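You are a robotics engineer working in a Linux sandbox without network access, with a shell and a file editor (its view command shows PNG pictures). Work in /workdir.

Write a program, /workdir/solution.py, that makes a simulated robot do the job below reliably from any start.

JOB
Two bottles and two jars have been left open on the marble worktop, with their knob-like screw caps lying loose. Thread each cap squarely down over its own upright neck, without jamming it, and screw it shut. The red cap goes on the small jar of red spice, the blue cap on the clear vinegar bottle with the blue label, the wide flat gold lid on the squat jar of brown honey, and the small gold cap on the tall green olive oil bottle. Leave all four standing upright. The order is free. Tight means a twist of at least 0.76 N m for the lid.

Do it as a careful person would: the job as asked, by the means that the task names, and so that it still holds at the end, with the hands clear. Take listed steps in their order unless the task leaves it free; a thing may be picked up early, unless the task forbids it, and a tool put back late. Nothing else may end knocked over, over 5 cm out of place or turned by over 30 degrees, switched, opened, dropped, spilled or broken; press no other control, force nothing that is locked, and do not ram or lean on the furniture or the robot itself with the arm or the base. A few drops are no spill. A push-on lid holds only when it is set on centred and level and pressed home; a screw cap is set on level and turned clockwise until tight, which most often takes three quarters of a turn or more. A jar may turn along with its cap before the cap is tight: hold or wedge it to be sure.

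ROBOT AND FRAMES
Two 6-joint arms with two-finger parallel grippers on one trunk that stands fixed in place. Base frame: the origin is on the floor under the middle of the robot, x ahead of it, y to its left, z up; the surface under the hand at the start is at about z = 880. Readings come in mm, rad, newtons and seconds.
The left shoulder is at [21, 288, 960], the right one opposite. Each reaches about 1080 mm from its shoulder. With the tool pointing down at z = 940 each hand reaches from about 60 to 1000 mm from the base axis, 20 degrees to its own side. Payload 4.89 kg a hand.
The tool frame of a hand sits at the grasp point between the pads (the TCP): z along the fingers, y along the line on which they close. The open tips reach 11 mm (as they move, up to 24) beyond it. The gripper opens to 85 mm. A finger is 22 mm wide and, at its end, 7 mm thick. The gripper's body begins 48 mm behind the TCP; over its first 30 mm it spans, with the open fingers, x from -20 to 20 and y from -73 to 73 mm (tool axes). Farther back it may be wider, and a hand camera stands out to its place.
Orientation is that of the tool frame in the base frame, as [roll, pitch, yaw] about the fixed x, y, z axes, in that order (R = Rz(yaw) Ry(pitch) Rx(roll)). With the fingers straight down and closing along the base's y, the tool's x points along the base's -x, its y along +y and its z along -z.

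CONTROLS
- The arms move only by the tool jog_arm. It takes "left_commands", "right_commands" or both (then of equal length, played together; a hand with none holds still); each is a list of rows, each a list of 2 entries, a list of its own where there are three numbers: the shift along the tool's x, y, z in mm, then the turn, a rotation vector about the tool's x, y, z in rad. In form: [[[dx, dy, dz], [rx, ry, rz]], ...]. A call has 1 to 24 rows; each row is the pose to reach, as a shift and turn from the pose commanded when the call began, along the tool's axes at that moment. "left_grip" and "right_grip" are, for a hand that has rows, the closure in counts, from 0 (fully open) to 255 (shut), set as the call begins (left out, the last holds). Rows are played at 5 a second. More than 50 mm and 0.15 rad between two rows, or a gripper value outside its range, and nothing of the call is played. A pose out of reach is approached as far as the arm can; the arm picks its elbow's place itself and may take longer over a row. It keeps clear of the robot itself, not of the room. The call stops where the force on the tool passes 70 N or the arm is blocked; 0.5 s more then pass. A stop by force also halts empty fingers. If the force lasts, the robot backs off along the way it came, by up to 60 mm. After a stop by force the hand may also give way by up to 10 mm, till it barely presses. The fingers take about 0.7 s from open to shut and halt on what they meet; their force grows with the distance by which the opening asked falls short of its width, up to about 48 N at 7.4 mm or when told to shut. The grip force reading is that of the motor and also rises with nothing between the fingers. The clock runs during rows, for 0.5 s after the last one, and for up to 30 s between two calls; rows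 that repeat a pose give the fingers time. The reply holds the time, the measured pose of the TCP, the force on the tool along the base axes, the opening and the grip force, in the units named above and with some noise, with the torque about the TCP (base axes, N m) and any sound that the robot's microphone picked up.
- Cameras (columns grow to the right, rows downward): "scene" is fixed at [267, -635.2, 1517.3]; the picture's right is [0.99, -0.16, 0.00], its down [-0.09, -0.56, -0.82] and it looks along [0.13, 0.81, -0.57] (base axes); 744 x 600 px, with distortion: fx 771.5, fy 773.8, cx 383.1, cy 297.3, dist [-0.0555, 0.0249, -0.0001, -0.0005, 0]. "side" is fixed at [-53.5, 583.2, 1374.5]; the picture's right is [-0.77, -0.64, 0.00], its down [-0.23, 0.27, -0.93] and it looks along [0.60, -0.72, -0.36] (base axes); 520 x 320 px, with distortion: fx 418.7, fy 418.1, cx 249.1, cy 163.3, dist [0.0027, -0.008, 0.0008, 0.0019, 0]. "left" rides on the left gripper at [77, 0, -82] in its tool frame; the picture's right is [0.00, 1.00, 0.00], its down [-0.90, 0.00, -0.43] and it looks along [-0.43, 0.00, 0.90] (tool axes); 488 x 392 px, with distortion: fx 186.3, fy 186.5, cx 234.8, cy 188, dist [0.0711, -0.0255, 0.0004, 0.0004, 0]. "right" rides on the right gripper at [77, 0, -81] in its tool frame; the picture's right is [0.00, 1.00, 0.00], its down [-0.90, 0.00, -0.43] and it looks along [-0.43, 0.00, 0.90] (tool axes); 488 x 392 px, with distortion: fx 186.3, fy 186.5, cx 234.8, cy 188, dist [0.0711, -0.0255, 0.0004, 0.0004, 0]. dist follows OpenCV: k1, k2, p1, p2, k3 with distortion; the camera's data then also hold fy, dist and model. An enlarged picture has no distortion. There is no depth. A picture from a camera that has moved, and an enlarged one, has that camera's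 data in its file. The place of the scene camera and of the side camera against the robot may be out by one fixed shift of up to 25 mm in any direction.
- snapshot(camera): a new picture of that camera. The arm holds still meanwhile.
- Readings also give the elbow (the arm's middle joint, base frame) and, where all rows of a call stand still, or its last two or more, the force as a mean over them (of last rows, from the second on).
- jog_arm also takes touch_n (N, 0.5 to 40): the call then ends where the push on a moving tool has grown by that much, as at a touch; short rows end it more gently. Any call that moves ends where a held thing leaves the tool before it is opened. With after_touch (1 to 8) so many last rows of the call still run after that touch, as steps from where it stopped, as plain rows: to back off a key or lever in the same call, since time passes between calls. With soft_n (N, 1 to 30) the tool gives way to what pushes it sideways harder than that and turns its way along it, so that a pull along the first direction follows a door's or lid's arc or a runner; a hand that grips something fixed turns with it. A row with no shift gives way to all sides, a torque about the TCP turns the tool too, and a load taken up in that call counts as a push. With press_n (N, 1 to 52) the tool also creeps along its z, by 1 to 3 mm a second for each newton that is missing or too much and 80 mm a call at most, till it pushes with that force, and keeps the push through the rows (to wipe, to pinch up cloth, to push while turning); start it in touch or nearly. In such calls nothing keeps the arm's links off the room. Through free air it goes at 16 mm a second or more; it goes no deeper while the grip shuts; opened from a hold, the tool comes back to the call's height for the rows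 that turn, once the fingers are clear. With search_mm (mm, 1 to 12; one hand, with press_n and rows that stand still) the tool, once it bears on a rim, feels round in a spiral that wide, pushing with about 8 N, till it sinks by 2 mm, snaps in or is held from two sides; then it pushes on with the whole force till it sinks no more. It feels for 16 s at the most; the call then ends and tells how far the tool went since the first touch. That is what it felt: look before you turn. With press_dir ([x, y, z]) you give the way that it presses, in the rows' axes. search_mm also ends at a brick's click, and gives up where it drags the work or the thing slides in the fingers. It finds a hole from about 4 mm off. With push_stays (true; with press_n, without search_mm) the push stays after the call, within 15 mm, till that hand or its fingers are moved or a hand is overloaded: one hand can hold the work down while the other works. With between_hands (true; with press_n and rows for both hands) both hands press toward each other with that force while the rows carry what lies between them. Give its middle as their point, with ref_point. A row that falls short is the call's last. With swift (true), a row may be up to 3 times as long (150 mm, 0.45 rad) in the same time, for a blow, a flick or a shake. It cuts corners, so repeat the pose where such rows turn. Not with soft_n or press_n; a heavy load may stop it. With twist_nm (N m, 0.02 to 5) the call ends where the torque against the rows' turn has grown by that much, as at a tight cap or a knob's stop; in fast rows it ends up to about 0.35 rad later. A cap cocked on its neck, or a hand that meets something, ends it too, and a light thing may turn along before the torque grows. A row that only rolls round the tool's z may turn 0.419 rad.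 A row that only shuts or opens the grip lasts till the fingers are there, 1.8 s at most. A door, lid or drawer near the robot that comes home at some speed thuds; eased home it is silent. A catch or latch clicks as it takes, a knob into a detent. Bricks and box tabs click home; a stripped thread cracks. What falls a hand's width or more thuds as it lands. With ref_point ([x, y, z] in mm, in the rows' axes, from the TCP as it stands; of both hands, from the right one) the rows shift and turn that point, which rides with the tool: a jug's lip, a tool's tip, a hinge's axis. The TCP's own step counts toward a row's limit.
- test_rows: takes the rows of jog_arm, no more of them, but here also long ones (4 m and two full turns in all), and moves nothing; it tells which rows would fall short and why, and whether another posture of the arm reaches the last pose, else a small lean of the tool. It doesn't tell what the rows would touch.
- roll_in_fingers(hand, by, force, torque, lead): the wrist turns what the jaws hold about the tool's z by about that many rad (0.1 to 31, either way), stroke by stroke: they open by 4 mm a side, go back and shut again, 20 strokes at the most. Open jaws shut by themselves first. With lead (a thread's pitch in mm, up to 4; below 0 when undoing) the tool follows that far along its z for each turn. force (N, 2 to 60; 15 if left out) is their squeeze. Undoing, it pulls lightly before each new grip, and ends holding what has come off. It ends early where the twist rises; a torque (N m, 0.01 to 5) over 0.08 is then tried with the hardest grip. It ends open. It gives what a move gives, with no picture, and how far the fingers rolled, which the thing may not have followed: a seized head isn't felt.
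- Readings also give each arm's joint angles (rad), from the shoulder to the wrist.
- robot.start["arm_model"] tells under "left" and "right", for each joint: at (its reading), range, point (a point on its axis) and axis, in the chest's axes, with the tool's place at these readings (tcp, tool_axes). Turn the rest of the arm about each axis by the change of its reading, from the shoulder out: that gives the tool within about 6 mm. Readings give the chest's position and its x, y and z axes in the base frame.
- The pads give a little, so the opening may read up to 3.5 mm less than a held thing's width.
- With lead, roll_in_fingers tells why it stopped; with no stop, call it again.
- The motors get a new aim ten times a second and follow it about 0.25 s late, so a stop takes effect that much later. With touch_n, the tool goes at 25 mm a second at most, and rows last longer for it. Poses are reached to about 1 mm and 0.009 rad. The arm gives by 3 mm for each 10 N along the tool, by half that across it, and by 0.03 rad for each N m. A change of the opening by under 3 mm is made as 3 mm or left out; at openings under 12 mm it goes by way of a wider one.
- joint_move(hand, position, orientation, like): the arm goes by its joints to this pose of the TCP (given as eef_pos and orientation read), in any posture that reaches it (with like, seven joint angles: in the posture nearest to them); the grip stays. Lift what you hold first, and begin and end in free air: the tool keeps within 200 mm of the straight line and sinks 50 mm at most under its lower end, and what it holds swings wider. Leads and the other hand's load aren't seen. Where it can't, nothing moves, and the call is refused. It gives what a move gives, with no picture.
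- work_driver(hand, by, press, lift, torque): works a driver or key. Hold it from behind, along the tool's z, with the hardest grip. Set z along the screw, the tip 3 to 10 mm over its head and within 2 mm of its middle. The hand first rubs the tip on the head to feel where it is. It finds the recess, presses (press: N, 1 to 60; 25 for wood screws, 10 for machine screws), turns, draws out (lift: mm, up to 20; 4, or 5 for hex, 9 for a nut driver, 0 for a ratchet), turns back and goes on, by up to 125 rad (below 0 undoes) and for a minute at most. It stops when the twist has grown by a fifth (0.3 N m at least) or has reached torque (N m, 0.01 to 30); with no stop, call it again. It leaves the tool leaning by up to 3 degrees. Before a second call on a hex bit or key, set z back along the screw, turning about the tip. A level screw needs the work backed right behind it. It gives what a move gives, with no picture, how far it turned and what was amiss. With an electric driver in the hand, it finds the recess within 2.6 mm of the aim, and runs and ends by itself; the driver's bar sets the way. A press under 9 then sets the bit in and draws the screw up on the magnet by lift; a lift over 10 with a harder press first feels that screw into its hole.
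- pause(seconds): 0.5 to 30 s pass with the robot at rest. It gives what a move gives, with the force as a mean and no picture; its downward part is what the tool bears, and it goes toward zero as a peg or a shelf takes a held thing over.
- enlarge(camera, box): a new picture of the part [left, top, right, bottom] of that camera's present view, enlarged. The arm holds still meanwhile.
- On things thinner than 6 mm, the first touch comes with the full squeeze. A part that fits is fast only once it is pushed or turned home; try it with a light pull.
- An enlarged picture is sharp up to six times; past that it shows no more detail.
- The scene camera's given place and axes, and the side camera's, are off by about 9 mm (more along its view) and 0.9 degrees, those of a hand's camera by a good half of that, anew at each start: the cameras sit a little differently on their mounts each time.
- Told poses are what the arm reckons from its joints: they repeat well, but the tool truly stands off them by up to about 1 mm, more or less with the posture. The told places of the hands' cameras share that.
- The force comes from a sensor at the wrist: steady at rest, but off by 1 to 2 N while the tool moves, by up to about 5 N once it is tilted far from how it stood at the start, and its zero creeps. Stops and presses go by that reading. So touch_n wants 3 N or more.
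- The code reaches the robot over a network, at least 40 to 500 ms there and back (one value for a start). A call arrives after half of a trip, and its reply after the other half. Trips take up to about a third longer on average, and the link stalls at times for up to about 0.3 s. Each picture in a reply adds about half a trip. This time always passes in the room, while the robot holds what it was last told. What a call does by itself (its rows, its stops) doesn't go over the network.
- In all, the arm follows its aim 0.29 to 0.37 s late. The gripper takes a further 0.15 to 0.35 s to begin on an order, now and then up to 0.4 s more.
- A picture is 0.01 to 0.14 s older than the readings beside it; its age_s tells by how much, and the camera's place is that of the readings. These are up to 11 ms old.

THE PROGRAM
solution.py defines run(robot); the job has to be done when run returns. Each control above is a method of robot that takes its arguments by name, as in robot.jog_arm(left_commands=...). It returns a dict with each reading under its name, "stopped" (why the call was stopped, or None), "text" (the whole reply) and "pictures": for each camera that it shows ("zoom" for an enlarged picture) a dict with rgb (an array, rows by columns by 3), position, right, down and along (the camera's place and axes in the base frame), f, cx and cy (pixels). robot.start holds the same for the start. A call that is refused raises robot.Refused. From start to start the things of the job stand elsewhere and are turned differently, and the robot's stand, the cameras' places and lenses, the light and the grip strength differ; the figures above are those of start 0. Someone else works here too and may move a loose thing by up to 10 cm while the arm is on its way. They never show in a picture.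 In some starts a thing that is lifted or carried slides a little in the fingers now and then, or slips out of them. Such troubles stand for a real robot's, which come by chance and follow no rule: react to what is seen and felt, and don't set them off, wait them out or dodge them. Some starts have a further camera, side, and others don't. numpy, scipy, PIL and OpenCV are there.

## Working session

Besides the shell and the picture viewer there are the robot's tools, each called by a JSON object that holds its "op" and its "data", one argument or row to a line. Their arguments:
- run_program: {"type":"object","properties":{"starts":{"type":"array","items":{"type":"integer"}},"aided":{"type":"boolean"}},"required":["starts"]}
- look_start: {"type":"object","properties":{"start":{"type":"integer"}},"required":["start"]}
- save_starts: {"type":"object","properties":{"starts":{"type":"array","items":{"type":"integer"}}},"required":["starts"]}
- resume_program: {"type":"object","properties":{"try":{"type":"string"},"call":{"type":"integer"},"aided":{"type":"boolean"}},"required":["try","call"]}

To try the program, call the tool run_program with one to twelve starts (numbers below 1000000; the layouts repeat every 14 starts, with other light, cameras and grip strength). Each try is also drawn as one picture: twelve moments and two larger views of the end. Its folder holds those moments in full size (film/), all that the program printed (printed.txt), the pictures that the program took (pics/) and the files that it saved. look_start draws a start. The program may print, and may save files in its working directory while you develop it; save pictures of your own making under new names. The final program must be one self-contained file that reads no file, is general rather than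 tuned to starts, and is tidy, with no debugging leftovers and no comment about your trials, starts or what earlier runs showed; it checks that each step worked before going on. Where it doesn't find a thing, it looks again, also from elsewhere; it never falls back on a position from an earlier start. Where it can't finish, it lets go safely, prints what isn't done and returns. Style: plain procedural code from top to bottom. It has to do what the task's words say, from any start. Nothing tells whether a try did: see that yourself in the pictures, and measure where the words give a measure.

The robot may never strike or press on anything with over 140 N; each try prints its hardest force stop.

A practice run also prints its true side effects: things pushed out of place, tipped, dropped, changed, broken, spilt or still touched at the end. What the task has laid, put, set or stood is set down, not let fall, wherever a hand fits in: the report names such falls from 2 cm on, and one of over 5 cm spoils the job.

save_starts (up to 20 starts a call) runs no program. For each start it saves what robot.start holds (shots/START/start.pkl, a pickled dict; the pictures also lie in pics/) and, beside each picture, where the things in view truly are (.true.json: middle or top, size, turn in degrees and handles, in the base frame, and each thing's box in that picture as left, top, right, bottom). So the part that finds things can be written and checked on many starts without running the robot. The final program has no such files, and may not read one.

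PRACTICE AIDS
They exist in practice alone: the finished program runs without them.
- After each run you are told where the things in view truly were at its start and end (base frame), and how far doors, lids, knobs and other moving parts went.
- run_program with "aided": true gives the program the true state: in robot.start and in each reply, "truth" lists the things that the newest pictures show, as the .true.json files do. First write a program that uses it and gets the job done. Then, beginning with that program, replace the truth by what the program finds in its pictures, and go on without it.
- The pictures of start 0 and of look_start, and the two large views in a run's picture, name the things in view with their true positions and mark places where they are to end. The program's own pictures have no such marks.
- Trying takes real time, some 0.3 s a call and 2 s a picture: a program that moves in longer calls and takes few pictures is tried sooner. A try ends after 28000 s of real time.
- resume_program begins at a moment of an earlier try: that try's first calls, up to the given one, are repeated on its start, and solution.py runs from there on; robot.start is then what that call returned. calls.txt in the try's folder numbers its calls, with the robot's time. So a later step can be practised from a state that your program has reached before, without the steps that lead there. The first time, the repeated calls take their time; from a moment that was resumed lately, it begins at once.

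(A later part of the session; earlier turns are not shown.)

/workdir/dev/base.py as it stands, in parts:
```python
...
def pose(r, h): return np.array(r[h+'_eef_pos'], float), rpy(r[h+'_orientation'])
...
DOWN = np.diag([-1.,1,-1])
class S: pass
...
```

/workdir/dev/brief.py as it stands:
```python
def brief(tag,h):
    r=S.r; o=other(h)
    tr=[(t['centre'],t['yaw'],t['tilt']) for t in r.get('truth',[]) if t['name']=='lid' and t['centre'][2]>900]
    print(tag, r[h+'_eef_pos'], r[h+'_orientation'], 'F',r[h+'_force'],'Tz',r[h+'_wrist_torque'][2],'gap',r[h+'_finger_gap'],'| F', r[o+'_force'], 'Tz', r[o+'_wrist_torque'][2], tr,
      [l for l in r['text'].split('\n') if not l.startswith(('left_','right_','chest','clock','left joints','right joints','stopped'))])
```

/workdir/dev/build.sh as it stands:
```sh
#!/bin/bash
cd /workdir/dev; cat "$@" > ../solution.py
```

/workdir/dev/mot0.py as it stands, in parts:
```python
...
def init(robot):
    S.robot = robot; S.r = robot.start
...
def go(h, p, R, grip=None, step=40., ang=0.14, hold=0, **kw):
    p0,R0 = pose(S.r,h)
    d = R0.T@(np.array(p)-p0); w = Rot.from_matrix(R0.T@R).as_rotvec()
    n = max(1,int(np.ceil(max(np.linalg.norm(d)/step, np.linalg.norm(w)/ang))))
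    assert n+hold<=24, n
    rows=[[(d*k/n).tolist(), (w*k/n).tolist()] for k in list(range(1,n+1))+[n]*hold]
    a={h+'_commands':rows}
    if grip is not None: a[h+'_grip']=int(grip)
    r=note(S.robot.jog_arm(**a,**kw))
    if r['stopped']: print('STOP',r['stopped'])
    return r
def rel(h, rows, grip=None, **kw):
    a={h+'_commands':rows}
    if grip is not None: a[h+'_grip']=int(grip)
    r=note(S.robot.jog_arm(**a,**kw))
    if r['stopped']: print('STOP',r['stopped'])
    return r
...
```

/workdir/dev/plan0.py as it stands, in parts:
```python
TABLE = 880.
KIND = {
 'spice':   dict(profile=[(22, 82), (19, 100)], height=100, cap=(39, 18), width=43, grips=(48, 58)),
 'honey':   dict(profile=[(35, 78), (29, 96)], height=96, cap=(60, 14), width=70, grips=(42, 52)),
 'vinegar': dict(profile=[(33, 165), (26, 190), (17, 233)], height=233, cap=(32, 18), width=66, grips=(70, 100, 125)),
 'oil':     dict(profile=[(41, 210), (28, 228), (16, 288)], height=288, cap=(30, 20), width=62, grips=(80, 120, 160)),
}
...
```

View /workdir/pics/my_s.png

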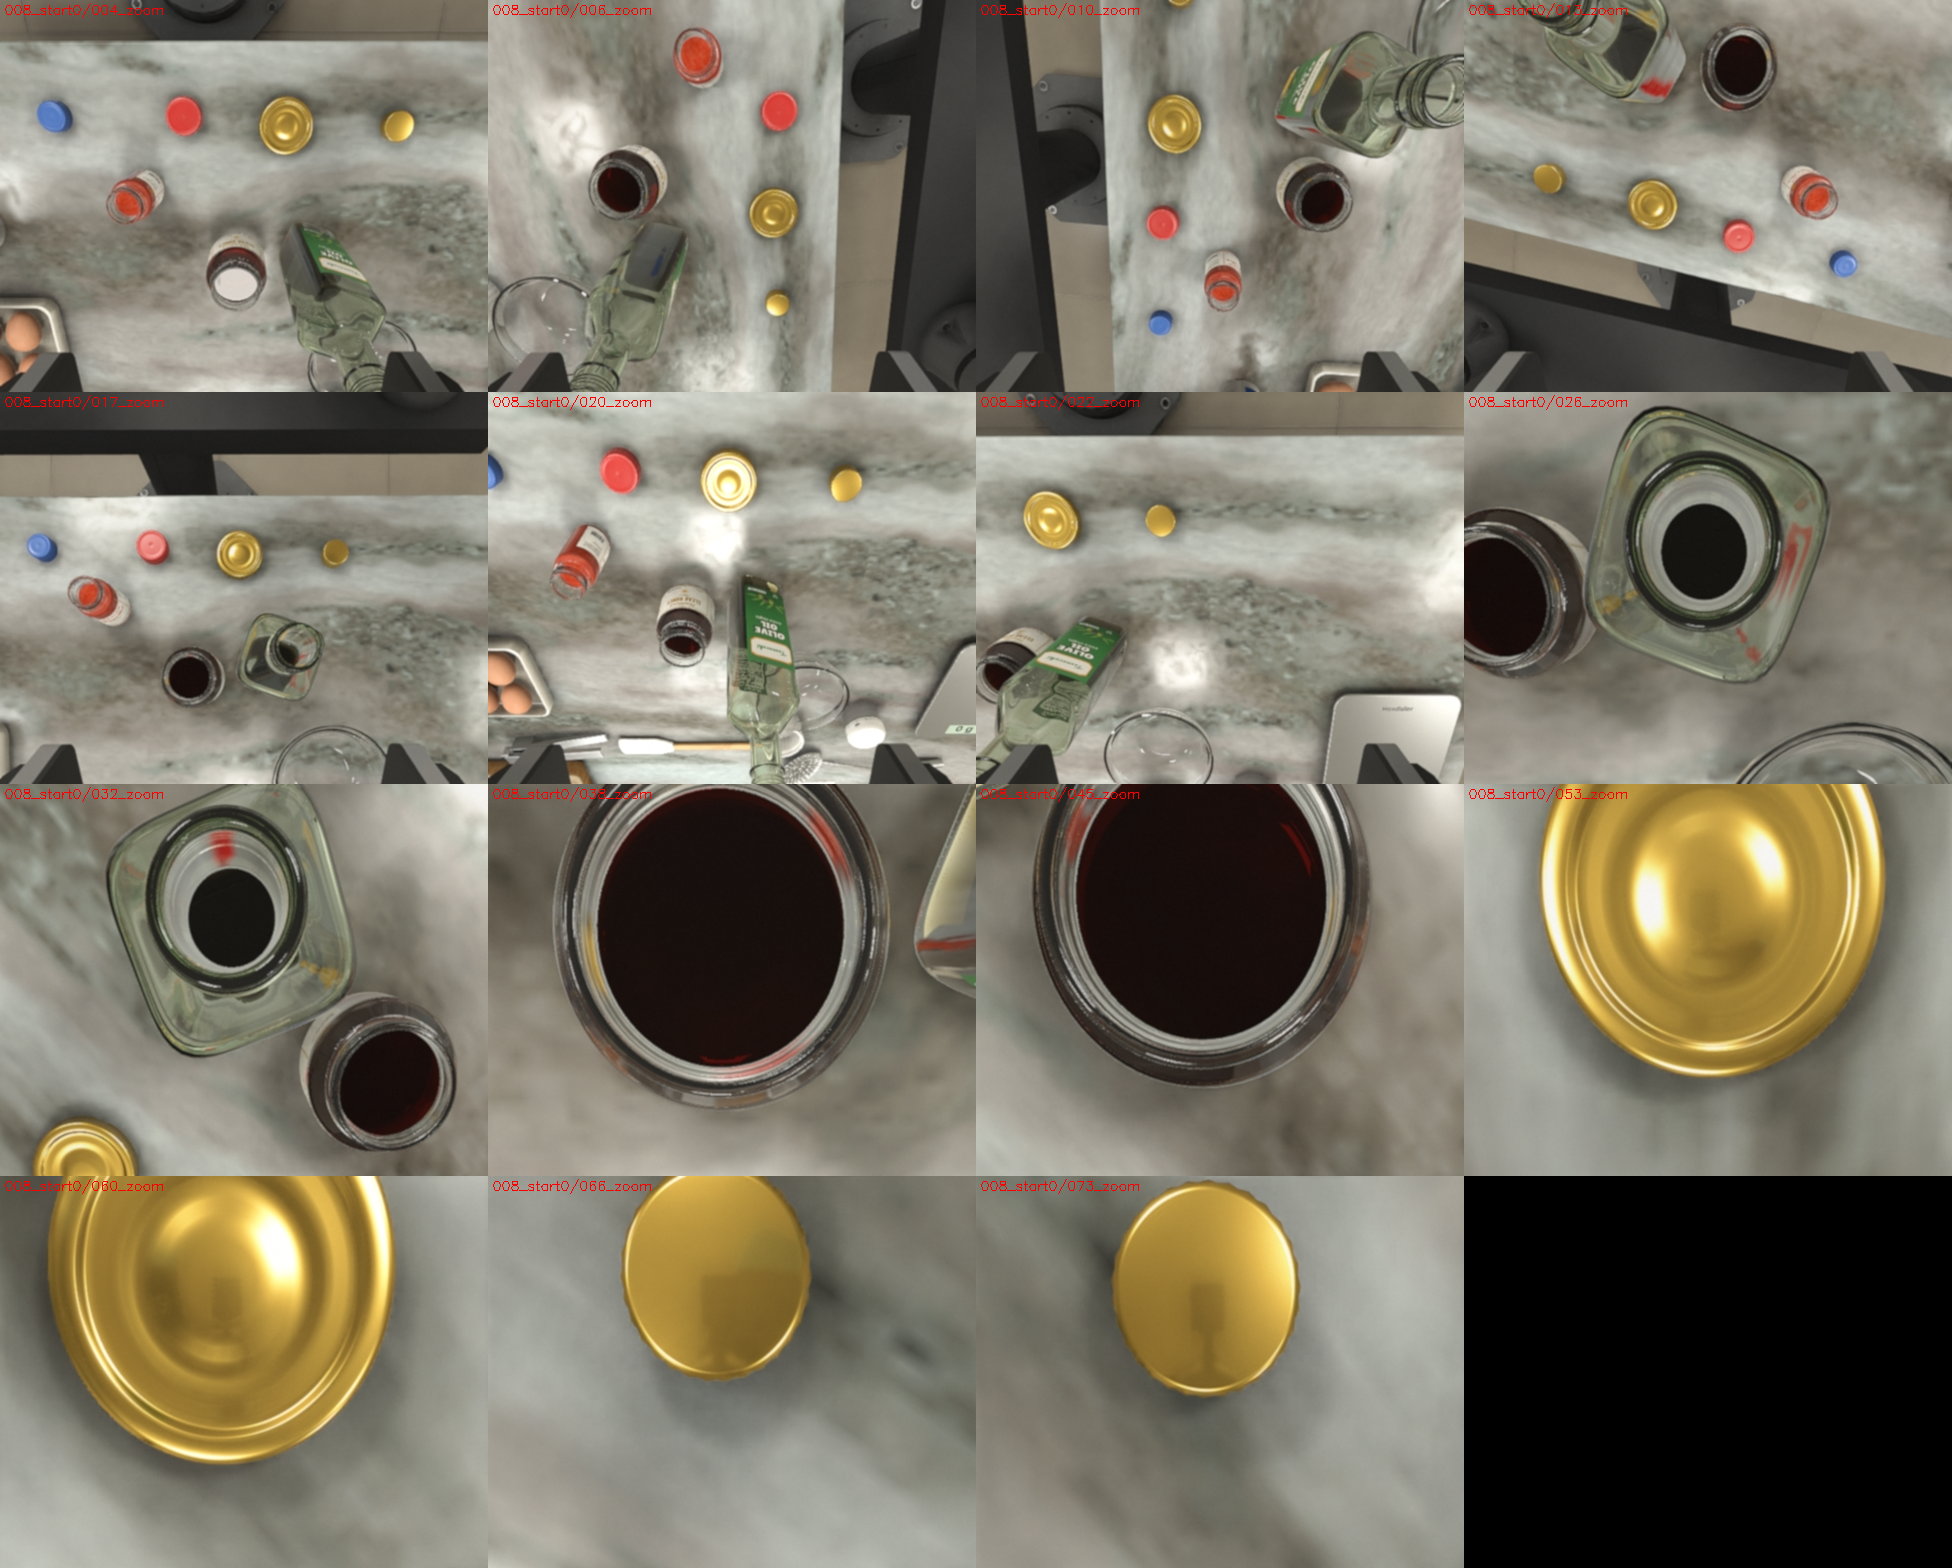

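View /workdir/pics/my_s2.png

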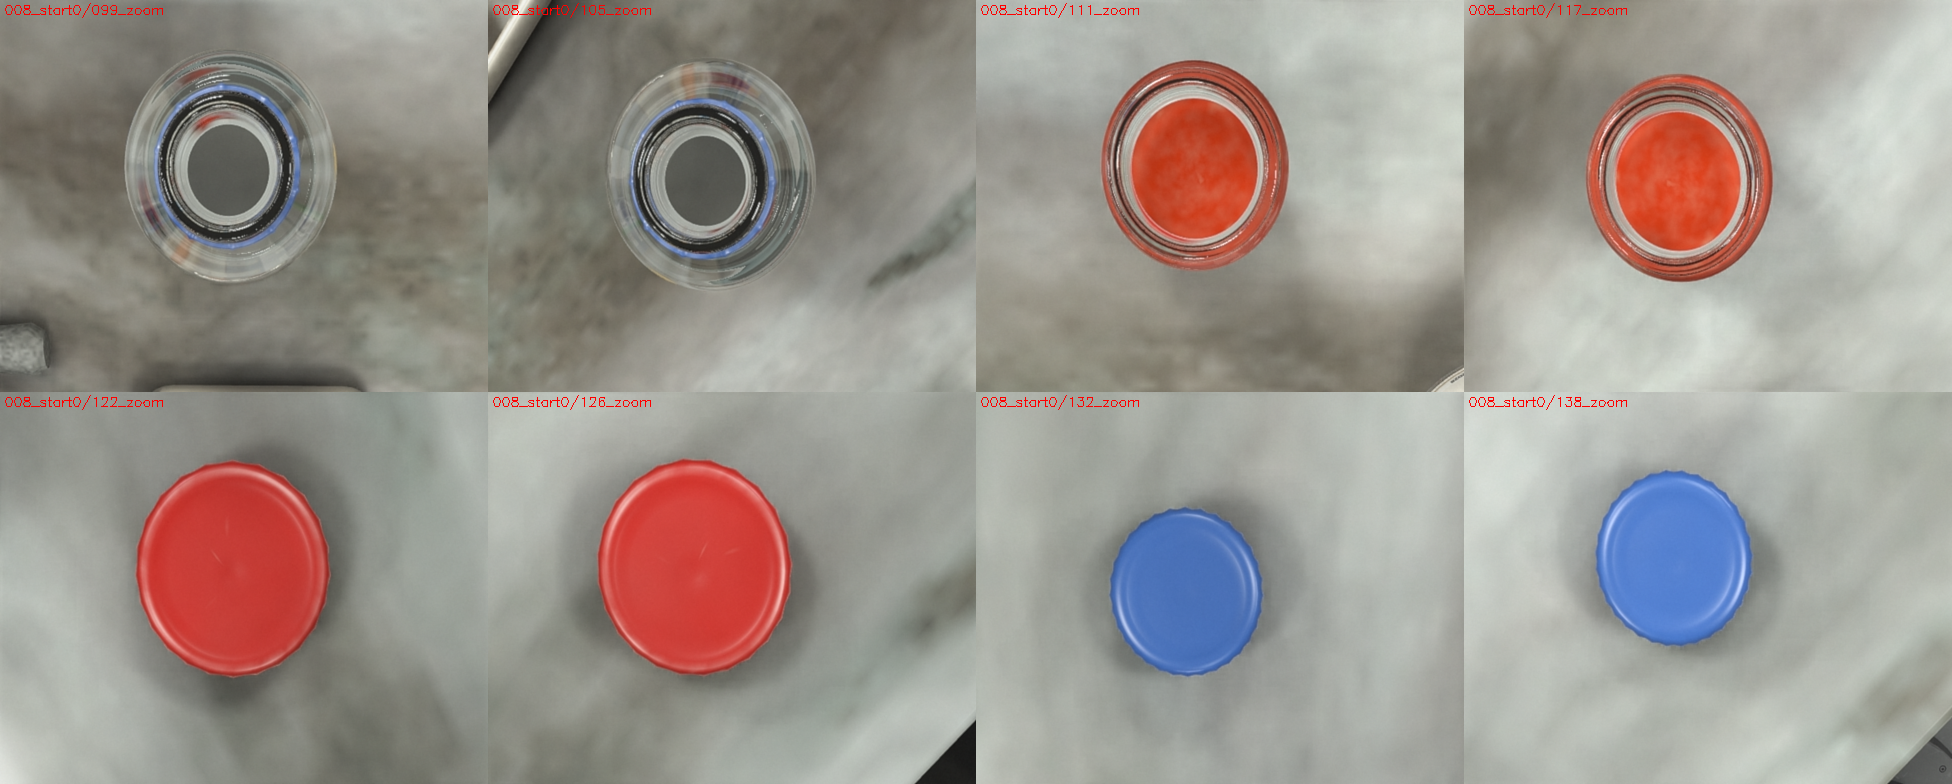

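```bash
cd /workdir/dev && cat > vis.py <<'EOF'
from scipy.optimize import least_squares
def mounted(view, mount):
    axes = np.column_stack([view['right'], view['down'], view['along']])
    return view['position'] + axes @ mount[:3], axes @ Rot.from_rotvec(mount[3:6]).as_matrix()

def project(view, mount, points):
    centre, axes = mounted(view, mount)
    local = (points - centre) @ axes
    return view['f'] * local[..., :2] / np.maximum(local[..., 2:], 1e-3) + [view['cx'], view['cy']]

def unproject(view, mount, pixels, z):
    centre, axes = mounted(view, mount)
    flat = (pixels - [view['cx'], view['cy']]) / view['f']
    rays = flat @ axes[:, :2].T + axes[:, 2]
    return centre + rays * (z - centre[2]) / rays[..., 2:]

def sample(image, pixels):
    pixels = np.clip(pixels, -9, 9999).astype(np.float32)
    return cv2.remap(image, pixels, None, cv2.INTER_LINEAR, borderValue=(np.nan,) * 4)

def grid(xs, ys, z):
    return np.stack(np.broadcast_arrays(xs[:, None], ys[None, :], z), -1)

def grain(view, mount, points):
    grey = np.log(view['rgb'].astype(np.float32).mean(2) + 10)
    grey[int(view['cy'] + 0.15 * view['f']):] = np.nan
    flat = sample(grey, project(view, mount, points))
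    return cv2.GaussianBlur(flat, (5, 5), 0.8) - cv2.GaussianBlur(flat, (17, 17), 4)

def matches(a, b, reach, half=14):
    found = []
    m = half + reach
    for i in range(m, a.shape[0] - m, 14):
        for j in range(m, a.shape[1] - m, 14):
            patch = a[i - half:i + half + 1, j - half:j + half + 1]
            if not (0.004 < patch.std() < 0.1 and np.isfinite(b[i - half:i + half + 1, j - half:j + half + 1]).all()):
                continue
            score = cv2.matchTemplate(np.nan_to_num(b[i - m:i + m + 1, j - m:j + m + 1]), patch, cv2.TM_CCOEFF_NORMED)
            u, v = np.unravel_index(score.argmax(), score.shape)
            if score[u, v] > 0.7 and 0 < u < 2 * reach and 0 < v < 2 * reach:
                s = score[u - 1:u + 2, v - 1:v + 2]
                slope = np.array([s[2, 1] - s[0, 1], s[1, 2] - s[1, 0]]) / 2
                mixed = (s[2, 2] + s[0, 0] - s[0, 2] - s[2, 0]) / 4
                bend = -np.array([[s[2, 1] - 2 * s[1, 1] + s[0, 1], mixed], [mixed, s[1, 2] - 2 * s[1, 1] + s[1, 0]]])
                if np.linalg.eigvalsh(bend)[0] > 0.02:
                    found.append([i, j, *(np.array([i + u - reach, j + v - reach]) + np.linalg.solve(bend, slope))])
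    return np.reshape(found, (-1, 4))

def calibrate(views, table, zs=3., verbose=False):
    cell = 1.5
    xs, ys = np.arange(180, 850, cell), np.arange(-700, 700, cell)
    guess = np.zeros(7)
    spread = np.array([6, 6, 6, 0.01, 0.01, 0.01, zs])
    for reach in (28, 6, 3):
        z = table + guess[6]
        flats = [grain(v, guess, grid(xs, ys, z)) for v in views]
        pairs = []
        for i, j in itertools.combinations(range(len(views)), 2):
            m = matches(flats[i], flats[j], reach)
            ends = [np.column_stack([xs[0] + cell * c[:, 0], ys[0] + cell * c[:, 1], np.full(len(m), z)]) for c in (m[:, :2], m[:, 2:])]
            pairs.append((views[i], project(views[i], guess, ends[0]), views[j], project(views[j], guess, ends[1])))
        def misfit(g):
            gaps = [(unproject(a, g, pa, table + g[6]) - unproject(b, g, pb, table + g[6]))[:, :2].ravel() for a, pa, b, pb in pairs]
            return np.concatenate(gaps + [g / spread])
        for scale in ((4, 1) if reach > 10 else (0.7,)):
            fit = least_squares(misfit, guess, loss='cauchy', f_scale=scale, x_scale=spread)
            guess = fit.x
        if verbose: print(reach, len(fit.fun) // 2, np.median(np.abs(fit.fun)).round(2), guess[:3].round(2), np.degrees(guess[3:6]).round(2), guess[6].round(2))
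    return guess

def ring_centre(view, mount, xy, z, inner, outer, reach=12):
    """Centre of the concentric edges with radii between inner and outer on the level z."""
    cell = 0.25
    span = np.arange(-outer - reach, outer + reach, cell)
    flat = sample(np.log(view['rgb'].astype(np.float32) + 25), project(view, mount, grid(xy[0] + span, xy[1] + span, z)))
    flat = cv2.GaussianBlur(flat, (7, 7), 1.2)
    gx, gy = np.nan_to_num(np.gradient(flat, axis=(0, 1)))
    turn = ((gx + 1j * gy) ** 2).sum(2)
    turn = turn / (np.abs(turn) + 0.02 ** 2)
    k = np.arange(-int(outer / cell), int(outer / cell) + 1) * cell
    w = k[:, None] + 1j * k[None, :]
    kernel = (np.abs(w) > inner) * (np.abs(w) < outer) * np.exp(-2j * np.angle(w))
    score = fftconvolve(turn, kernel, 'valid').real / np.abs(kernel).sum()
    u, v = np.unravel_index(score.argmax(), score.shape)
    centre = np.array([span[u + len(k) // 2], span[v + len(k) // 2]])
    points = span[:, None] + 1j * span[None, :]
    strong = np.abs(turn) > 0.4
    points, normal, weight = points[strong], np.exp(0.5j * np.angle(turn[strong])), np.abs(turn[strong]) ** 2
    for tol in (3, 2, 1.5, 1, 1, 1):
        d = points - complex(*centre)
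        miss = (d * normal.conj()).imag
        wt = weight * (np.abs(d) > inner) * (np.abs(d) < outer) / (1 + (miss / tol) ** 2) ** 2
        A = np.column_stack([-normal.imag, normal.real])
        centre = centre + np.linalg.solve(A.T @ (A * wt[:, None]) + np.eye(2), A.T @ (wt * miss))
    return xy + centre, score[u, v]
EOF
cat > t3.py <<'EOF'
from base import *
import itertools,sys
from scipy.signal import fftconvolve
exec(open('kin.py').read()); exec(open('plan0.py').read()); exec(open('vis.py').read())
np.set_printoptions(suppress=True,linewidth=200)
RING=dict(spice=(11,19),honey=(19,30),vinegar=(9,17),oil=(9,17),spice_cap=(15,22),vinegar_cap=(12,19),honey_cap=(22,33),oil_cap=(12,19))
for f in sys.argv[1:]:
    D=pickle.load(open(f'../runs/{f}/data.pkl','rb'))
    for e in D['log']: e['cam']['rgb']=cv2.imdecode(e['cam']['rgb'],1)
    for h in ('left','right'):
        views=[e['cam'] for e in D['log'] if e['hand']==h and e['tag'].startswith('survey')]
        t=time.time(); g=calibrate(views,880.,verbose=True); print(time.time()-t)
        for e in D['log']:
            k=e['tag']
            if e['hand']==h and k in RING:
                top=TABLE+(KIND[k[:-4]]['cap'][1] if k.endswith('cap') else KIND[k]['height'])-4
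                c,s=ring_centre(e['cam'],g,D['places'][k],top,*RING[k])
                print(f,h,k,(c-D['places'][k]).round(2),s.round(2),'cam off',(mounted(e['cam'],g)[0]-[*c,top]).round(0))
EOF
python3 t3.py 008_start0 008_start10
```

```text
28 2408 0.3 [3.05 5.35 8.56] [-0.46  0.15  0.06] 0.35
6 2242 0.27 [3.13 5.53 8.52] [-0.44  0.14  0.07] 0.29
3 2186 0.25 [2.95 5.5  8.59] [-0.44  0.16  0.07] 0.28
5.515465497970581
008_start0 left oil [0.61 0.41] 0.62 cam off [  4.   0. 148.]
008_start0 left oil [0.75 0.97] 0.59 cam off [ -3.  -9. 148.]
008_start0 left honey [1.39 0.34] 0.58 cam off [  4.   1. 148.]
008_start0 left honey [0.78 0.02] 0.51 cam off [ -3.  -9. 148.]
008_start0 left honey_cap [ 1.15 -0.18] 0.47 cam off [  1.  10. 148.]
008_start0 left honey_cap [1.37 0.75] 0.43 cam off [ -4. -10. 147.]
008_start0 left oil_cap [1.22 0.98] 0.31 cam off [  9.   7. 148.]
008_start0 left oil_cap [0.87 0.53] 0.38 cam off [ -4.  -8. 148.]
28 2573 0.22 [ 4.86  4.41 -9.64] [-0.37  0.5  -0.09] -0.83
6 2717 0.19 [ 4.93  4.28 -9.66] [-0.39  0.49 -0.09] -0.88
3 2763 0.2 [ 4.94  4.33 -9.57] [-0.38  0.49 -0.1 ] -0.87
6.020990371704102
008_start0 right vinegar [0.21 0.97] 0.67 cam off [  2.   2. 164.]
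008_start0 right vinegar [0.12 1.07] 0.69 cam off [ -4.  -4. 165.]
008_start0 right spice [0.4  0.93] 0.82 cam off [  2.   3. 164.]
008_start0 right spice [-0.03  0.56] 0.83 cam off [ -3.  -4. 164.]
008_start0 right spice_cap [-0.06  0.84] 0.62 cam off [ -1.   0. 164.]
008_start0 right spice_cap [-0.02  0.68] 0.61 cam off [ -5.  -4. 164.]
008_start0 right vinegar_cap [-0.49  0.25] 0.5 cam off [  6.   4. 165.]
008_start0 right vinegar_cap [-0.12  0.71] 0.53 cam off [ -5.  -3. 164.]
28 2234 0.43 [-1.6   0.5   0.82] [-0.76 -0.33 -0.02] -0.48
6 2075 0.39 [-1.46  0.52  0.71] [-0.76 -0.35 -0.04] -0.55
3 1981 0.36 [-1.48  0.65  0.71] [-0.75 -0.34 -0.05] -0.57
4.6713855266571045
008_start10 left oil [-2.29 -0.61] 0.61 cam off [  3.  -5. 153.]
008_start10 left oil [-0.58 -0.38] 0.6 cam off [ -2.   1. 153.]
008_start10 left honey [-1.55 -1.01] 0.49 cam off [  7.  -2. 153.]
008_start10 left honey [-0.96 -0.54] 0.62 cam off [ -1.   1. 153.]
008_start10 left honey_cap [-1.47  0.08] 0.49 cam off [ -6.  -6. 153.]
008_start10 left honey_cap [-0.71 -0.67] 0.52 cam off [ -3.   0. 154.]
008_start10 left oil_cap [-2.18 -2.11] 0.37 cam off [  1.   4. 153.]
008_start10 left oil_cap [-1.18 -0.19] 0.36 cam off [ -3.   0. 153.]
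28 2250 0.35 [ -0.36   3.08 -11.49] [-0.35  0.24 -0.08] -1.4
6 2307 0.32 [ -0.41   3.12 -11.57] [-0.36  0.25 -0.09] -1.44
3 2354 0.32 [ -0.29   2.95 -11.52] [-0.37  0.23 -0.09] -1.53
5.227084159851074
008_start10 right vinegar [-1.94 -0.43] 0.67 cam off [ -1.  -4. 165.]
008_start10 right vinegar [-0.46 -1.93] 0.66 cam off [  2.   0. 165.]
008_start10 right spice [-2.1 -0.6] 0.79 cam off [  1.   3. 165.]
008_start10 right spice [-0.12 -2.38] 0.81 cam off [  1.  -1. 166.]
008_start10 right spice_cap [-2.23 -1.29] 0.59 cam off [  5.  -4. 165.]
008_start10 right spice_cap [-0.48 -2.64] 0.59 cam off [  2.   1. 165.]
008_start10 right vinegar_cap [-2.05 -1.47] 0.53 cam off [  5.  -5. 226.]
008_start10 right vinegar_cap [-0.35 -2.11] 0.51 cam off [  2.  -0. 165.]
```

```bash
cd /workdir/dev && cat > t4.py <<'EOF'
from base import *
import itertools,sys
from scipy.signal import fftconvolve
exec(open('kin.py').read()); exec(open('plan0.py').read()); exec(open('vis.py').read())
np.set_printoptions(suppress=True,linewidth=200,precision=2)
RING=dict(spice=(11,19),honey=(19,30),vinegar=(9,17),oil=(9,17),spice_cap=(15,22),vinegar_cap=(12,19),honey_cap=(22,33),oil_cap=(12,19))
for f in sys.argv[1:]:
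    D=pickle.load(open(f'../runs/{f}/data.pkl','rb'))
    for e in D['log']: e['cam']['rgb']=cv2.imdecode(e['cam']['rgb'],1)
    for h in ('left','right'):
        E=[e for e in D['log'] if e['hand']==h and e['tag'].startswith('survey')]
        views=[e['cam'] for e in E]
        print('told mount', np.array([ (e['pose'][1].T@(e['cam']['position']-e['pose'][0])) for e in E]).ravel())
        g0=calibrate(views,880.)
        cell=1.5; xs, ys = np.arange(180, 850, cell), np.arange(-700, 700, cell); z=880+g0[6]
        flats = [grain(v, g0, grid(xs, ys, z)) for v in views]; pairs=[]
        for i, j in itertools.combinations(range(len(views)), 2):
            m = matches(flats[i], flats[j], 3)
            ends = [np.column_stack([xs[0] + cell * c[:, 0], ys[0] + cell * c[:, 1], np.full(len(m), z)]) for c in (m[:, :2], m[:, 2:])]
            pairs.append((i, project(views[i], g0, ends[0]), j, project(views[j], g0, ends[1])))
        N=len(views)
        def fit(name,intr,tr,ro,tilt):
            sp=np.r_[6,6,6,.01,.01,.01,3, intr*np.array([.01,.01,.01]),[tilt]*2, np.tile([tr]*3+[ro]*3,N)]+1e-9
            def mis(u):
                g=u*sp; V=[]
                for i,v in enumerate(views):
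                    v=dict(v); o=g[12+6*i:18+6*i]; R=Rot.from_rotvec(o[3:]+[g[10],g[11],0]).as_matrix()
                    v['position']=v['position']+o[:3]+np.cross([g[10],g[11],0],v['position']-[430,0,880])
                    for k in ('right','down','along'): v[k]=R@v[k]
                    v['cx']+=g[8]*v['f']; v['cy']+=g[9]*v['f']; v['f']*=1+g[7]; V.append(v)
                return np.concatenate([(unproject(V[a],g,pa,880+g[6])-unproject(V[b],g,pb,880+g[6]))[:,:2].ravel() for a,pa,b,pb in pairs]+[u*.5])
            u0=np.zeros(len(sp)); u0[:7]=g0/sp[:7]
            r=least_squares(mis,u0,loss='cauchy',f_scale=.5,max_nfev=15); g=r.x*sp
            print(f,h,name,'med',np.median(abs(r.fun)).round(3),g[:3],np.degrees(g[3:6]),g[6].round(2),'intr%',g[7:10]*100,'tilt',np.degrees(g[10:12]))
            if tr>0: print(g[12:].reshape(N,6)[:,:3].T.ravel())
            if ro>0: print(np.degrees(g[12:].reshape(N,6)[:,3:].T.ravel()))
        fit('base',0,0,0,0); fit('intr',1,0,0,0); fit('tilt',0,0,0,.01); fit('trans',0,1,0,0); fit('all',1,1,.002,.01)
EOF
python3 t4.py 008_start10 008_start0
```

```text
told mount [ 77.88  -0.15 -80.62  77.41   1.01 -80.3   76.68  -1.27 -80.86  76.    -0.38 -80.6   77.29  -0.14 -80.42  78.13   0.21 -81.1   78.    -0.09 -80.59]
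008_start10 left base med 0.304 [-1.61  1.08  0.75] [-0.7  -0.3  -0.13] -0.58 intr% [-0. -0.  0.] tilt [ 0. -0.]
008_start10 left intr med 0.31 [-1.99  1.17 -1.38] [-0.76 -0.34 -0.13] -0.64 intr% [ 0.42 -0.15  0.14] tilt [-0.  0.]
008_start10 left tilt med 0.283 [-1.66  2.07  1.  ] [-0.58 -0.28 -0.16] -0.19 intr% [-0.  0.  0.] tilt [ 0.07 -0.3 ]
008_start10 left trans med 0.016 [-26.44  18.95 165.61] [-0.62 -0.27 -0.09] 347.44 intr% [0. 0. 0.] tilt [-0. -0.]
[ -23.64  -42.67   10.1    -0.04 -144.51   60.86  -24.37   50.45   17.51   33.92    0.04   -1.83   -2.84 -188.73   -0.1     0.21    0.06    0.05  -12.31   -6.85   -0.35]
008_start10 left all med 0.043 [-22.69 -91.72 342.77] [-0.53 -0.25 -0.31] 73.21 intr% [ 0.3  -0.05  0.18] tilt [ 0.21 -0.48]
[   4.43  -22.43   20.02    0.25   -6.     -1.02    1.19   46.66   28.49   21.43    0.08    0.48    0.86 -158.31    0.64    0.19    0.73    0.4   -36.53  -14.62   -0.55]
[ 0.04  0.25 -0.04  0.08 -0.    0.02 -0.11  0.07 -0.   -0.08 -0.01 -0.02  0.06 -0.01 -0.    0.01 -0.02 -0.01 -0.02  0.05 -0.  ]
told mount [ 76.84  -0.87 -80.55  75.92  -0.9  -80.95  77.52   0.34 -80.59  76.62   0.68 -80.85  76.89  -0.77 -80.93  77.45  -0.75 -80.75  77.16  -0.75 -80.75]
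008_start10 right base med 0.31 [ -0.29   2.96 -11.53] [-0.37  0.24 -0.1 ] -1.54 intr% [0. 0. 0.] tilt [0. 0.]
008_start10 right intr med 0.276 [ -0.36   3.31 -19.29] [-0.53  0.21 -0.09] -1.74 intr% [ 1.54 -0.04  0.36] tilt [0. 0.]
008_start10 right tilt med 0.294 [  0.03   4.63 -11.33] [-0.18  0.2  -0.1 ] -1.37 intr% [-0. -0. -0.] tilt [ 0.07 -0.44]
008_start10 right trans med 0.001 [ 25.6  -92.13 364.54] [0. 0. 0.] 100.57 intr% [-0. -0. -0.] tilt [ 0. -0.]
[  0.49 -29.27  21.5   -0.02 -17.92  -0.06  -0.31 -52.68 -30.33 -27.    -0.02  -1.41  -1.15 176.8    0.51   0.03  -0.31  -0.73 -38.25 -16.88   0.49]
008_start10 right all med 0.038 [ 21.08 -79.04 307.16] [-0.11  0.13  0.14] 77.87 intr% [ 0.16 -0.04  0.21] tilt [ 0.02 -0.41]
[  2.16 -22.75  17.74   0.19 -10.82  -0.54   1.59 -44.03 -24.4  -20.99  -0.05  -0.86  -0.7  146.14   0.82  -0.08   0.46  -0.27 -32.62 -13.81   0.55]
[ 0.04 -0.22 -0.12 -0.   -0.01  0.01  0.22  0.01  0.05 -0.15 -0.   -0.05 -0.02  0.05  0.03 -0.03  0.04 -0.02 -0.   -0.01 -0.  ]
told mount [ 76.04   0.45 -80.45  76.56  -1.01 -80.45  77.09   1.06 -80.42  77.9    0.32 -80.54  75.78   0.03 -81.15  75.82   0.23 -80.15  76.01   0.3  -80.42]
008_start0 left base med 0.243 [2.98 5.59 8.59] [-0.43  0.15  0.08] 0.25 intr% [ 0. -0.  0.] tilt [-0.  0.]
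008_start0 left intr med 0.232 [2.02 5.54 7.9 ] [-0.49  0.09  0.06] 0.25 intr% [ 0.12 -0.34  0.1 ] tilt [0. 0.]
008_start0 left tilt med 0.244 [2.97 5.77 8.58] [-0.41  0.16  0.08] 0.17 intr% [-0.  0. -0.] tilt [-0.03 -0.04]
008_start0 left trans med 0.059 [-19.38 -72.44 286.79] [-0.44  0.15  0.06] 72.08 intr% [-0. -0.  0.] tilt [-0.  0.]
[   0.77  -21.92   18.57    0.35  -10.25   -1.39    1.7    40.13   24.62   17.52    0.12    1.41    2.14 -135.79    0.68   -0.16    0.76   -0.01  -30.21  -12.73    0.69]
008_start0 left all med 0.076 [-18.78 -73.55 288.94] [-0.42  0.15 -0.14] 70.34 intr% [ 0.15 -0.06  0.04] tilt [ 0.28 -0.16]
[   1.27  -20.79   17.41    0.33   -8.83   -1.57    1.04   39.33   23.35   16.98    0.16    0.87    1.6  -130.98    1.28   -0.03    1.37    0.36  -30.11  -12.12   -0.12]
[ 0.02  0.15  0.04  0.04 -0.02 -0.03 -0.73  0.04  0.04 -0.12 -0.   -0.01  0.1  -0.1   0.04  0.09 -0.01 -0.03 -0.07  0.06 -0.05]
told mount [ 76.96   0.32 -80.65  77.75   0.24 -81.06  76.13  -0.22 -80.83  76.9   -0.55 -80.85  76.36   0.72 -81.25  76.73   0.57 -80.7   76.6    0.71 -80.78]
008_start0 right base med 0.198 [ 4.96  4.3  -9.56] [-0.38  0.49 -0.09] -0.89 intr% [ 0. -0. -0.] tilt [0. 0.]
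008_start0 right intr med 0.188 [  3.97   4.55 -13.47] [-0.56  0.43 -0.1 ] -1.0 intr% [ 0.74 -0.31  0.37] tilt [-0.  0.]
008_start0 right tilt med 0.197 [ 4.97  4.5  -9.53] [-0.36  0.49 -0.1 ] -0.65 intr% [-0.  0. -0.] tilt [-0.07 -0.1 ]
008_start0 right trans med 0.022 [ 27.3  -96.76 372.68] [-0.29  0.41 -0.04] 95.41 intr% [ 0.  0. -0.] tilt [-0. -0.]
[  0.57 -31.39  24.21  -0.02 -14.73  -0.04  -0.4  -53.79 -33.13 -26.4   -0.02  -3.11  -2.74 175.9   -0.37  -0.17  -0.24   0.43 -40.13 -15.54   0.41]
008_start0 right all med 0.017 [ 24.11 -88.83 342.23] [-0.32  0.37 -0.02] 86.39 intr% [ 0.05 -0.07  0.11] tilt [-0.13 -0.09]
[  0.54 -26.73  20.85   0.1  -12.49  -0.32   0.13 -46.45 -28.67 -21.48  -0.06  -0.41  -0.15 160.42  -0.06   0.05   0.37   0.57 -36.78 -14.18  -0.15]
[-0.05 -0.05 -0.22 -0.02  0.01  0.03  0.5  -0.04  0.05 -0.05  0.01  0.01 -0.01  0.04  0.   -0.01  0.03  0.01 -0.03 -0.01  0.02]
```

```bash
cd /workdir/dev && python3 - <<'EOF'
s=open('t4.py').read()
s=s.replace("""    for e in D['log']: e['cam']['rgb']=cv2.imdecode(e['cam']['rgb'],1)
""","""    for e in D['log']:
        c=e['cam']; c['rgb']=cv2.imdecode(c['rgb'],1); A=np.column_stack([c['right'],c['down'],c['along']])
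        a=0.4445; T=np.array([[0,-np.cos(a),-np.sin(a)],[1,0,0],[0,-np.sin(a),np.cos(a)]])
        Rt=A@T.T; e['dR']=Rot.from_matrix(Rt@e['pose'][1].T).as_rotvec(); e['d']=c['position']-e['pose'][0]-Rt@[77,0,-81]
        c['position']=e['pose'][0]+Rt@[77,0,-81]
""")
s=s.replace("print('told mount', np.array([ (e['pose'][1].T@(e['cam']['position']-e['pose'][0])) for e in E]).ravel())","print('d',np.array([e['d'] for e in E]).T.ravel()); print('dR',np.degrees([e['dR'] for e in E]).T.ravel())")
s=s.replace("(unproject(V[a],g,pa,880+g[6])-unproject(V[b],g,pb,880+g[6]))[:,:2].ravel()","((unproject(V[a],g,pa,880+g[6])-unproject(V[b],g,pb,880+g[6]))[:,:2]*940/(mounted(V[a],g)[0][2]+mounted(V[b],g)[0][2]-2*880-2*g[6])).ravel()")
s=s.replace("fit('intr',1,0,0,0); ","").replace("; fit('all',1,1,.002,.01)","; fit('rot',0,0,.002,0)").replace("[u*.5]","[u*2]").replace("loss='cauchy',f_scale=.5","loss='soft_l1',f_scale=.5")
s=s.replace("            if tr>0:","""            if name=='base':
                out=[]
                for e in D['log']:
                    k=e['tag']
                    if e['hand']==h and k in RING:
                        top=TABLE+(KIND[k[:-4]]['cap'][1] if k.endswith('cap') else KIND[k]['height'])-4
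                        c,s=ring_centre(e['cam'],g,D['places'][k],top,*RING[k]); out.append(c-D['places'][k])
                print(np.array(out).T)
            if tr>0:""")
open('t4.py','w').write(s)
EOF
python3 t4.py 008_start10 008_start0
```

```text
d [-1.03 -1.12 -1.27 -1.16 -0.57 -1.13 -1.02 -0.24 -0.37 -0.49  0.08 -0.27  0.15 -0.25 -0.51 -0.75 -0.1  -0.29 -0.42 -0.36 -0.44]
dR [-0.04 -0.04 -0.04 -0.02 -0.07 -0.11 -0.12  0.1   0.07  0.05  0.07  0.03  0.04  0.02 -0.02 -0.02  0.04  0.01 -0.01  0.02  0.  ]
008_start10 left base med 0.35 [-1.97  0.47  0.23] [-0.81 -0.32  0.03] 0.58 intr% [-0. -0. -0.] tilt [ 0. -0.]
[[-1.6   0.5  -0.85  0.22 -0.66  0.25 -0.63  0.1 ]
 [-0.75  0.38 -1.1   0.18  0.45  0.24 -2.01  0.4 ]]
008_start10 left tilt med 0.33 [-1.97  1.89  0.36] [-0.65 -0.31  0.02] 1.14 intr% [ 0. -0. -0.] tilt [ 0.07 -0.46]
008_start10 left trans med 0.182 [-1.99  1.89  0.4 ] [-0.63 -0.29 -0.05] 0.43 intr% [0. 0. 0.] tilt [0. 0.]
[-0.11  0.04  0.03 -0.11  0.42  0.17 -0.62 -0.04 -0.2   0.05  0.05  0.14 -0.02 -0.01  0.12 -0.04  0.33 -0.12 -0.24  0.44 -0.85]
008_start10 left rot med 0.169 [-2.22  2.12  0.73] [-0.62 -0.19 -0.05] -0.07 intr% [-0.  0.  0.] tilt [0. 0.]
[-0.    0.    0.09  0.15  0.01 -0.    0.03 -0.06 -0.18 -0.06 -0.11 -0.14 -0.08  0.03 -0.01  0.04 -0.04  0.01  0.04 -0.   -0.04]
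d [ 0.06 -0.61 -0.4  -0.66  0.01 -0.36 -0.13 -0.88 -1.25 -0.54 -0.7  -0.95 -0.7  -0.87 -0.53  0.06 -0.47 -0.09 -0.13 -0.43 -0.22]
dR [-0.04 -0.07 -0.04 -0.08 -0.11 -0.06 -0.09  0.07 -0.05  0.03  0.07  0.03  0.03 -0.03  0.04  0.09 -0.02  0.02  0.03  0.06  0.  ]
008_start10 right base med 0.277 [ -0.51   4.03 -11.98] [-0.31  0.24 -0.06] -0.72 intr% [-0.  0.  0.] tilt [-0.  0.]
[[-1.42 -0.25 -1.38  0.06 -1.51 -0.31 -1.15 -0.17]
 [ 0.04 -0.75 -0.06 -1.02 -0.61 -1.36 -0.82 -1.02]]
008_start10 right tilt med 0.255 [ -0.13   5.64 -11.88] [-0.13  0.2  -0.06] -0.55 intr% [-0.  0. -0.] tilt [ 0.08 -0.44]
008_start10 right trans med 0.171 [  0.14   5.39 -11.76] [-0.15  0.09  0.19] -0.49 intr% [-0. -0. -0.] tilt [-0. -0.]
[ 0.15  0.09  0.19  0.11 -0.11 -0.15 -1.24 -0.09 -0.19  0.08 -0.01  0.09  0.04  0.06  0.04  0.06 -0.07 -0.08 -1.06  0.68  0.1 ]
008_start10 right rot med 0.17 [ -0.47   6.29 -14.17] [-0.25  0.22 -0.05] -1.48 intr% [-0.  0. -0.] tilt [ 0. -0.]
[ 0.04  0.18 -0.11 -0.01 -0.01  0.06 -0.13 -0.04 -0.2  -0.19 -0.33 -0.07 -0.04 -0.01  0.02 -0.04  0.05 -0.    0.03 -0.02 -0.  ]
d [ 0.9   1.06  1.2   0.87  1.26  1.39  1.03  0.56  0.55  0.28 -0.11  0.29  0.4   0.5  -0.61 -0.36 -0.66 -0.36 -0.35 -0.45 -0.55]
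dR [ 0.07  0.15  0.06  0.03  0.14  0.07  0.07  0.04 -0.05 -0.03  0.08 -0.05  0.03 -0.03  0.01  0.04  0.09  0.07  0.    0.06  0.09]
008_start0 left base med 0.27 [3.31 4.85 8.7 ] [-0.52  0.14  0.07] 0.7 intr% [-0. -0. -0.] tilt [0. 0.]
[[-0.82  0.28 -0.38  0.23 -0.1   0.62 -0.72  0.19]
 [ 0.31  0.77  0.4   0.04 -1.02  0.52  0.7   0.21]]
008_start0 left tilt med 0.272 [3.3  5.3  8.73] [-0.47  0.14  0.07] 0.82 intr% [-0.  0. -0.] tilt [-0.   -0.15]
008_start0 left trans med 0.176 [3.27 5.56 8.72] [-0.43  0.14  0.06] 0.49 intr% [ 0. -0.  0.] tilt [-0.  0.]
[-0.11  0.04 -0.01 -0.05  0.2   0.21 -0.28  0.03 -0.    0.03 -0.07  0.11 -0.28  0.1  -0.03 -0.12  0.2   0.11 -0.12 -0.1   0.03]
008_start0 left rot med 0.173 [3.32 5.21 9.36] [-0.43  0.13  0.12] -0.7 intr% [ 0. -0. -0.] tilt [ 0. -0.]
[-0.   -0.01  0.01  0.01  0.02 -0.03  0.04  0.   -0.04 -0.02 -0.01 -0.09  0.01 -0.01  0.01  0.07 -0.03 -0.   -0.02 -0.02  0.01]
d [ 0.15  0.16  0.23  0.02  0.65  0.29  0.43  0.6   0.87  1.08  0.58  0.79  0.76  0.89 -0.25 -0.04  0.05 -0.11 -0.06 -0.31 -0.19]
dR [ 0.14  0.06  0.16  0.09  0.01  0.11  0.11 -0.08  0.06 -0.   -0.    0.02  0.07 -0.02  0.07  0.06  0.05  0.09  0.08  0.06  0.03]
008_start0 right base med 0.222 [  5.12   4.81 -10.22] [-0.37  0.46 -0.07] -0.17 intr% [ 0.  0. -0.] tilt [-0. -0.]
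[[ 0.19 -0.14  0.28 -0.4  -0.26 -0.24 -0.46 -0.78]
 [ 0.14  0.17  0.25 -0.09  0.13  0.06 -0.5  -0.21]]
008_start0 right tilt med 0.217 [  5.06   4.9  -10.17] [-0.36  0.47 -0.07] 0.21 intr% [ 0. -0. -0.] tilt [-0.12 -0.09]
008_start0 right trans med 0.134 [  5.37   5.22 -10.12] [-0.32  0.44 -0.08] -0.22 intr% [ 0. -0. -0.] tilt [-0. -0.]
[-0.23 -0.06 -0.02 -0.05  0.13  0.08  0.11 -0.27  0.16 -0.11 -0.05  0.37 -0.06  0.05  0.05  0.28  0.05  0.01 -0.24  0.14 -0.42]
008_start0 right rot med 0.129 [  5.64   5.11 -10.41] [-0.35  0.36 -0.02] -0.54 intr% [ 0.  0. -0.] tilt [-0. -0.]
[-0.04 -0.01 -0.06 -0.08  0.03 -0.03 -0.03 -0.   -0.07 -0.01 -0.03 -0.05 -0.03  0.    0.   -0.01  0.02  0.   -0.06  0.01 -0.01]
```

```bash
cd /workdir/dev && cat > e7.py <<'EOF'
def run(robot):
    init(robot)
    h='right'; R0=DOWN; xy=np.array([492,-223.]); z=1142
    for off in ([1,0],[2,0],[3,0],[0,2],[0,3],[-4,0],[0,6]):
        go(h,[*(xy+off),z],R0,hold=2); brief(f'above {off}',h)
        go(h,[*(xy+off),z-22],R0,step=1.5,touch_n=4); brief('  touch',h)
        rel(h,[[[0,0,0],[0,0,0]]]*8,press_n=8); brief('  press',h)
        if abs(np.array(off)).max()>=4:
            rel(h,[[[0,0,0],[0,0,0]]]*4,press_n=8,search_mm=8); brief('  search',h)
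        p,R=pose(S.r,h)
        rel(h,[[[0,0,-5*k],[0,0,0]] for k in (1,2,3,4)]); brief('  up',h)
EOF
./build.sh base.py kin.py plan0.py mot0.py brief.py e7.py; sed -i "s/    if r\['stopped'\]: print('STOP',r\['stopped'\])/    if r['stopped']: print('STOP',r['stopped'][:150] if 'as much as was asked' not in r['stopped'] else 'touch')/" mot0.py;  ./build.sh base.py kin.py plan0.py mot0.py brief.py e7.py
```

```text
(no output)
```

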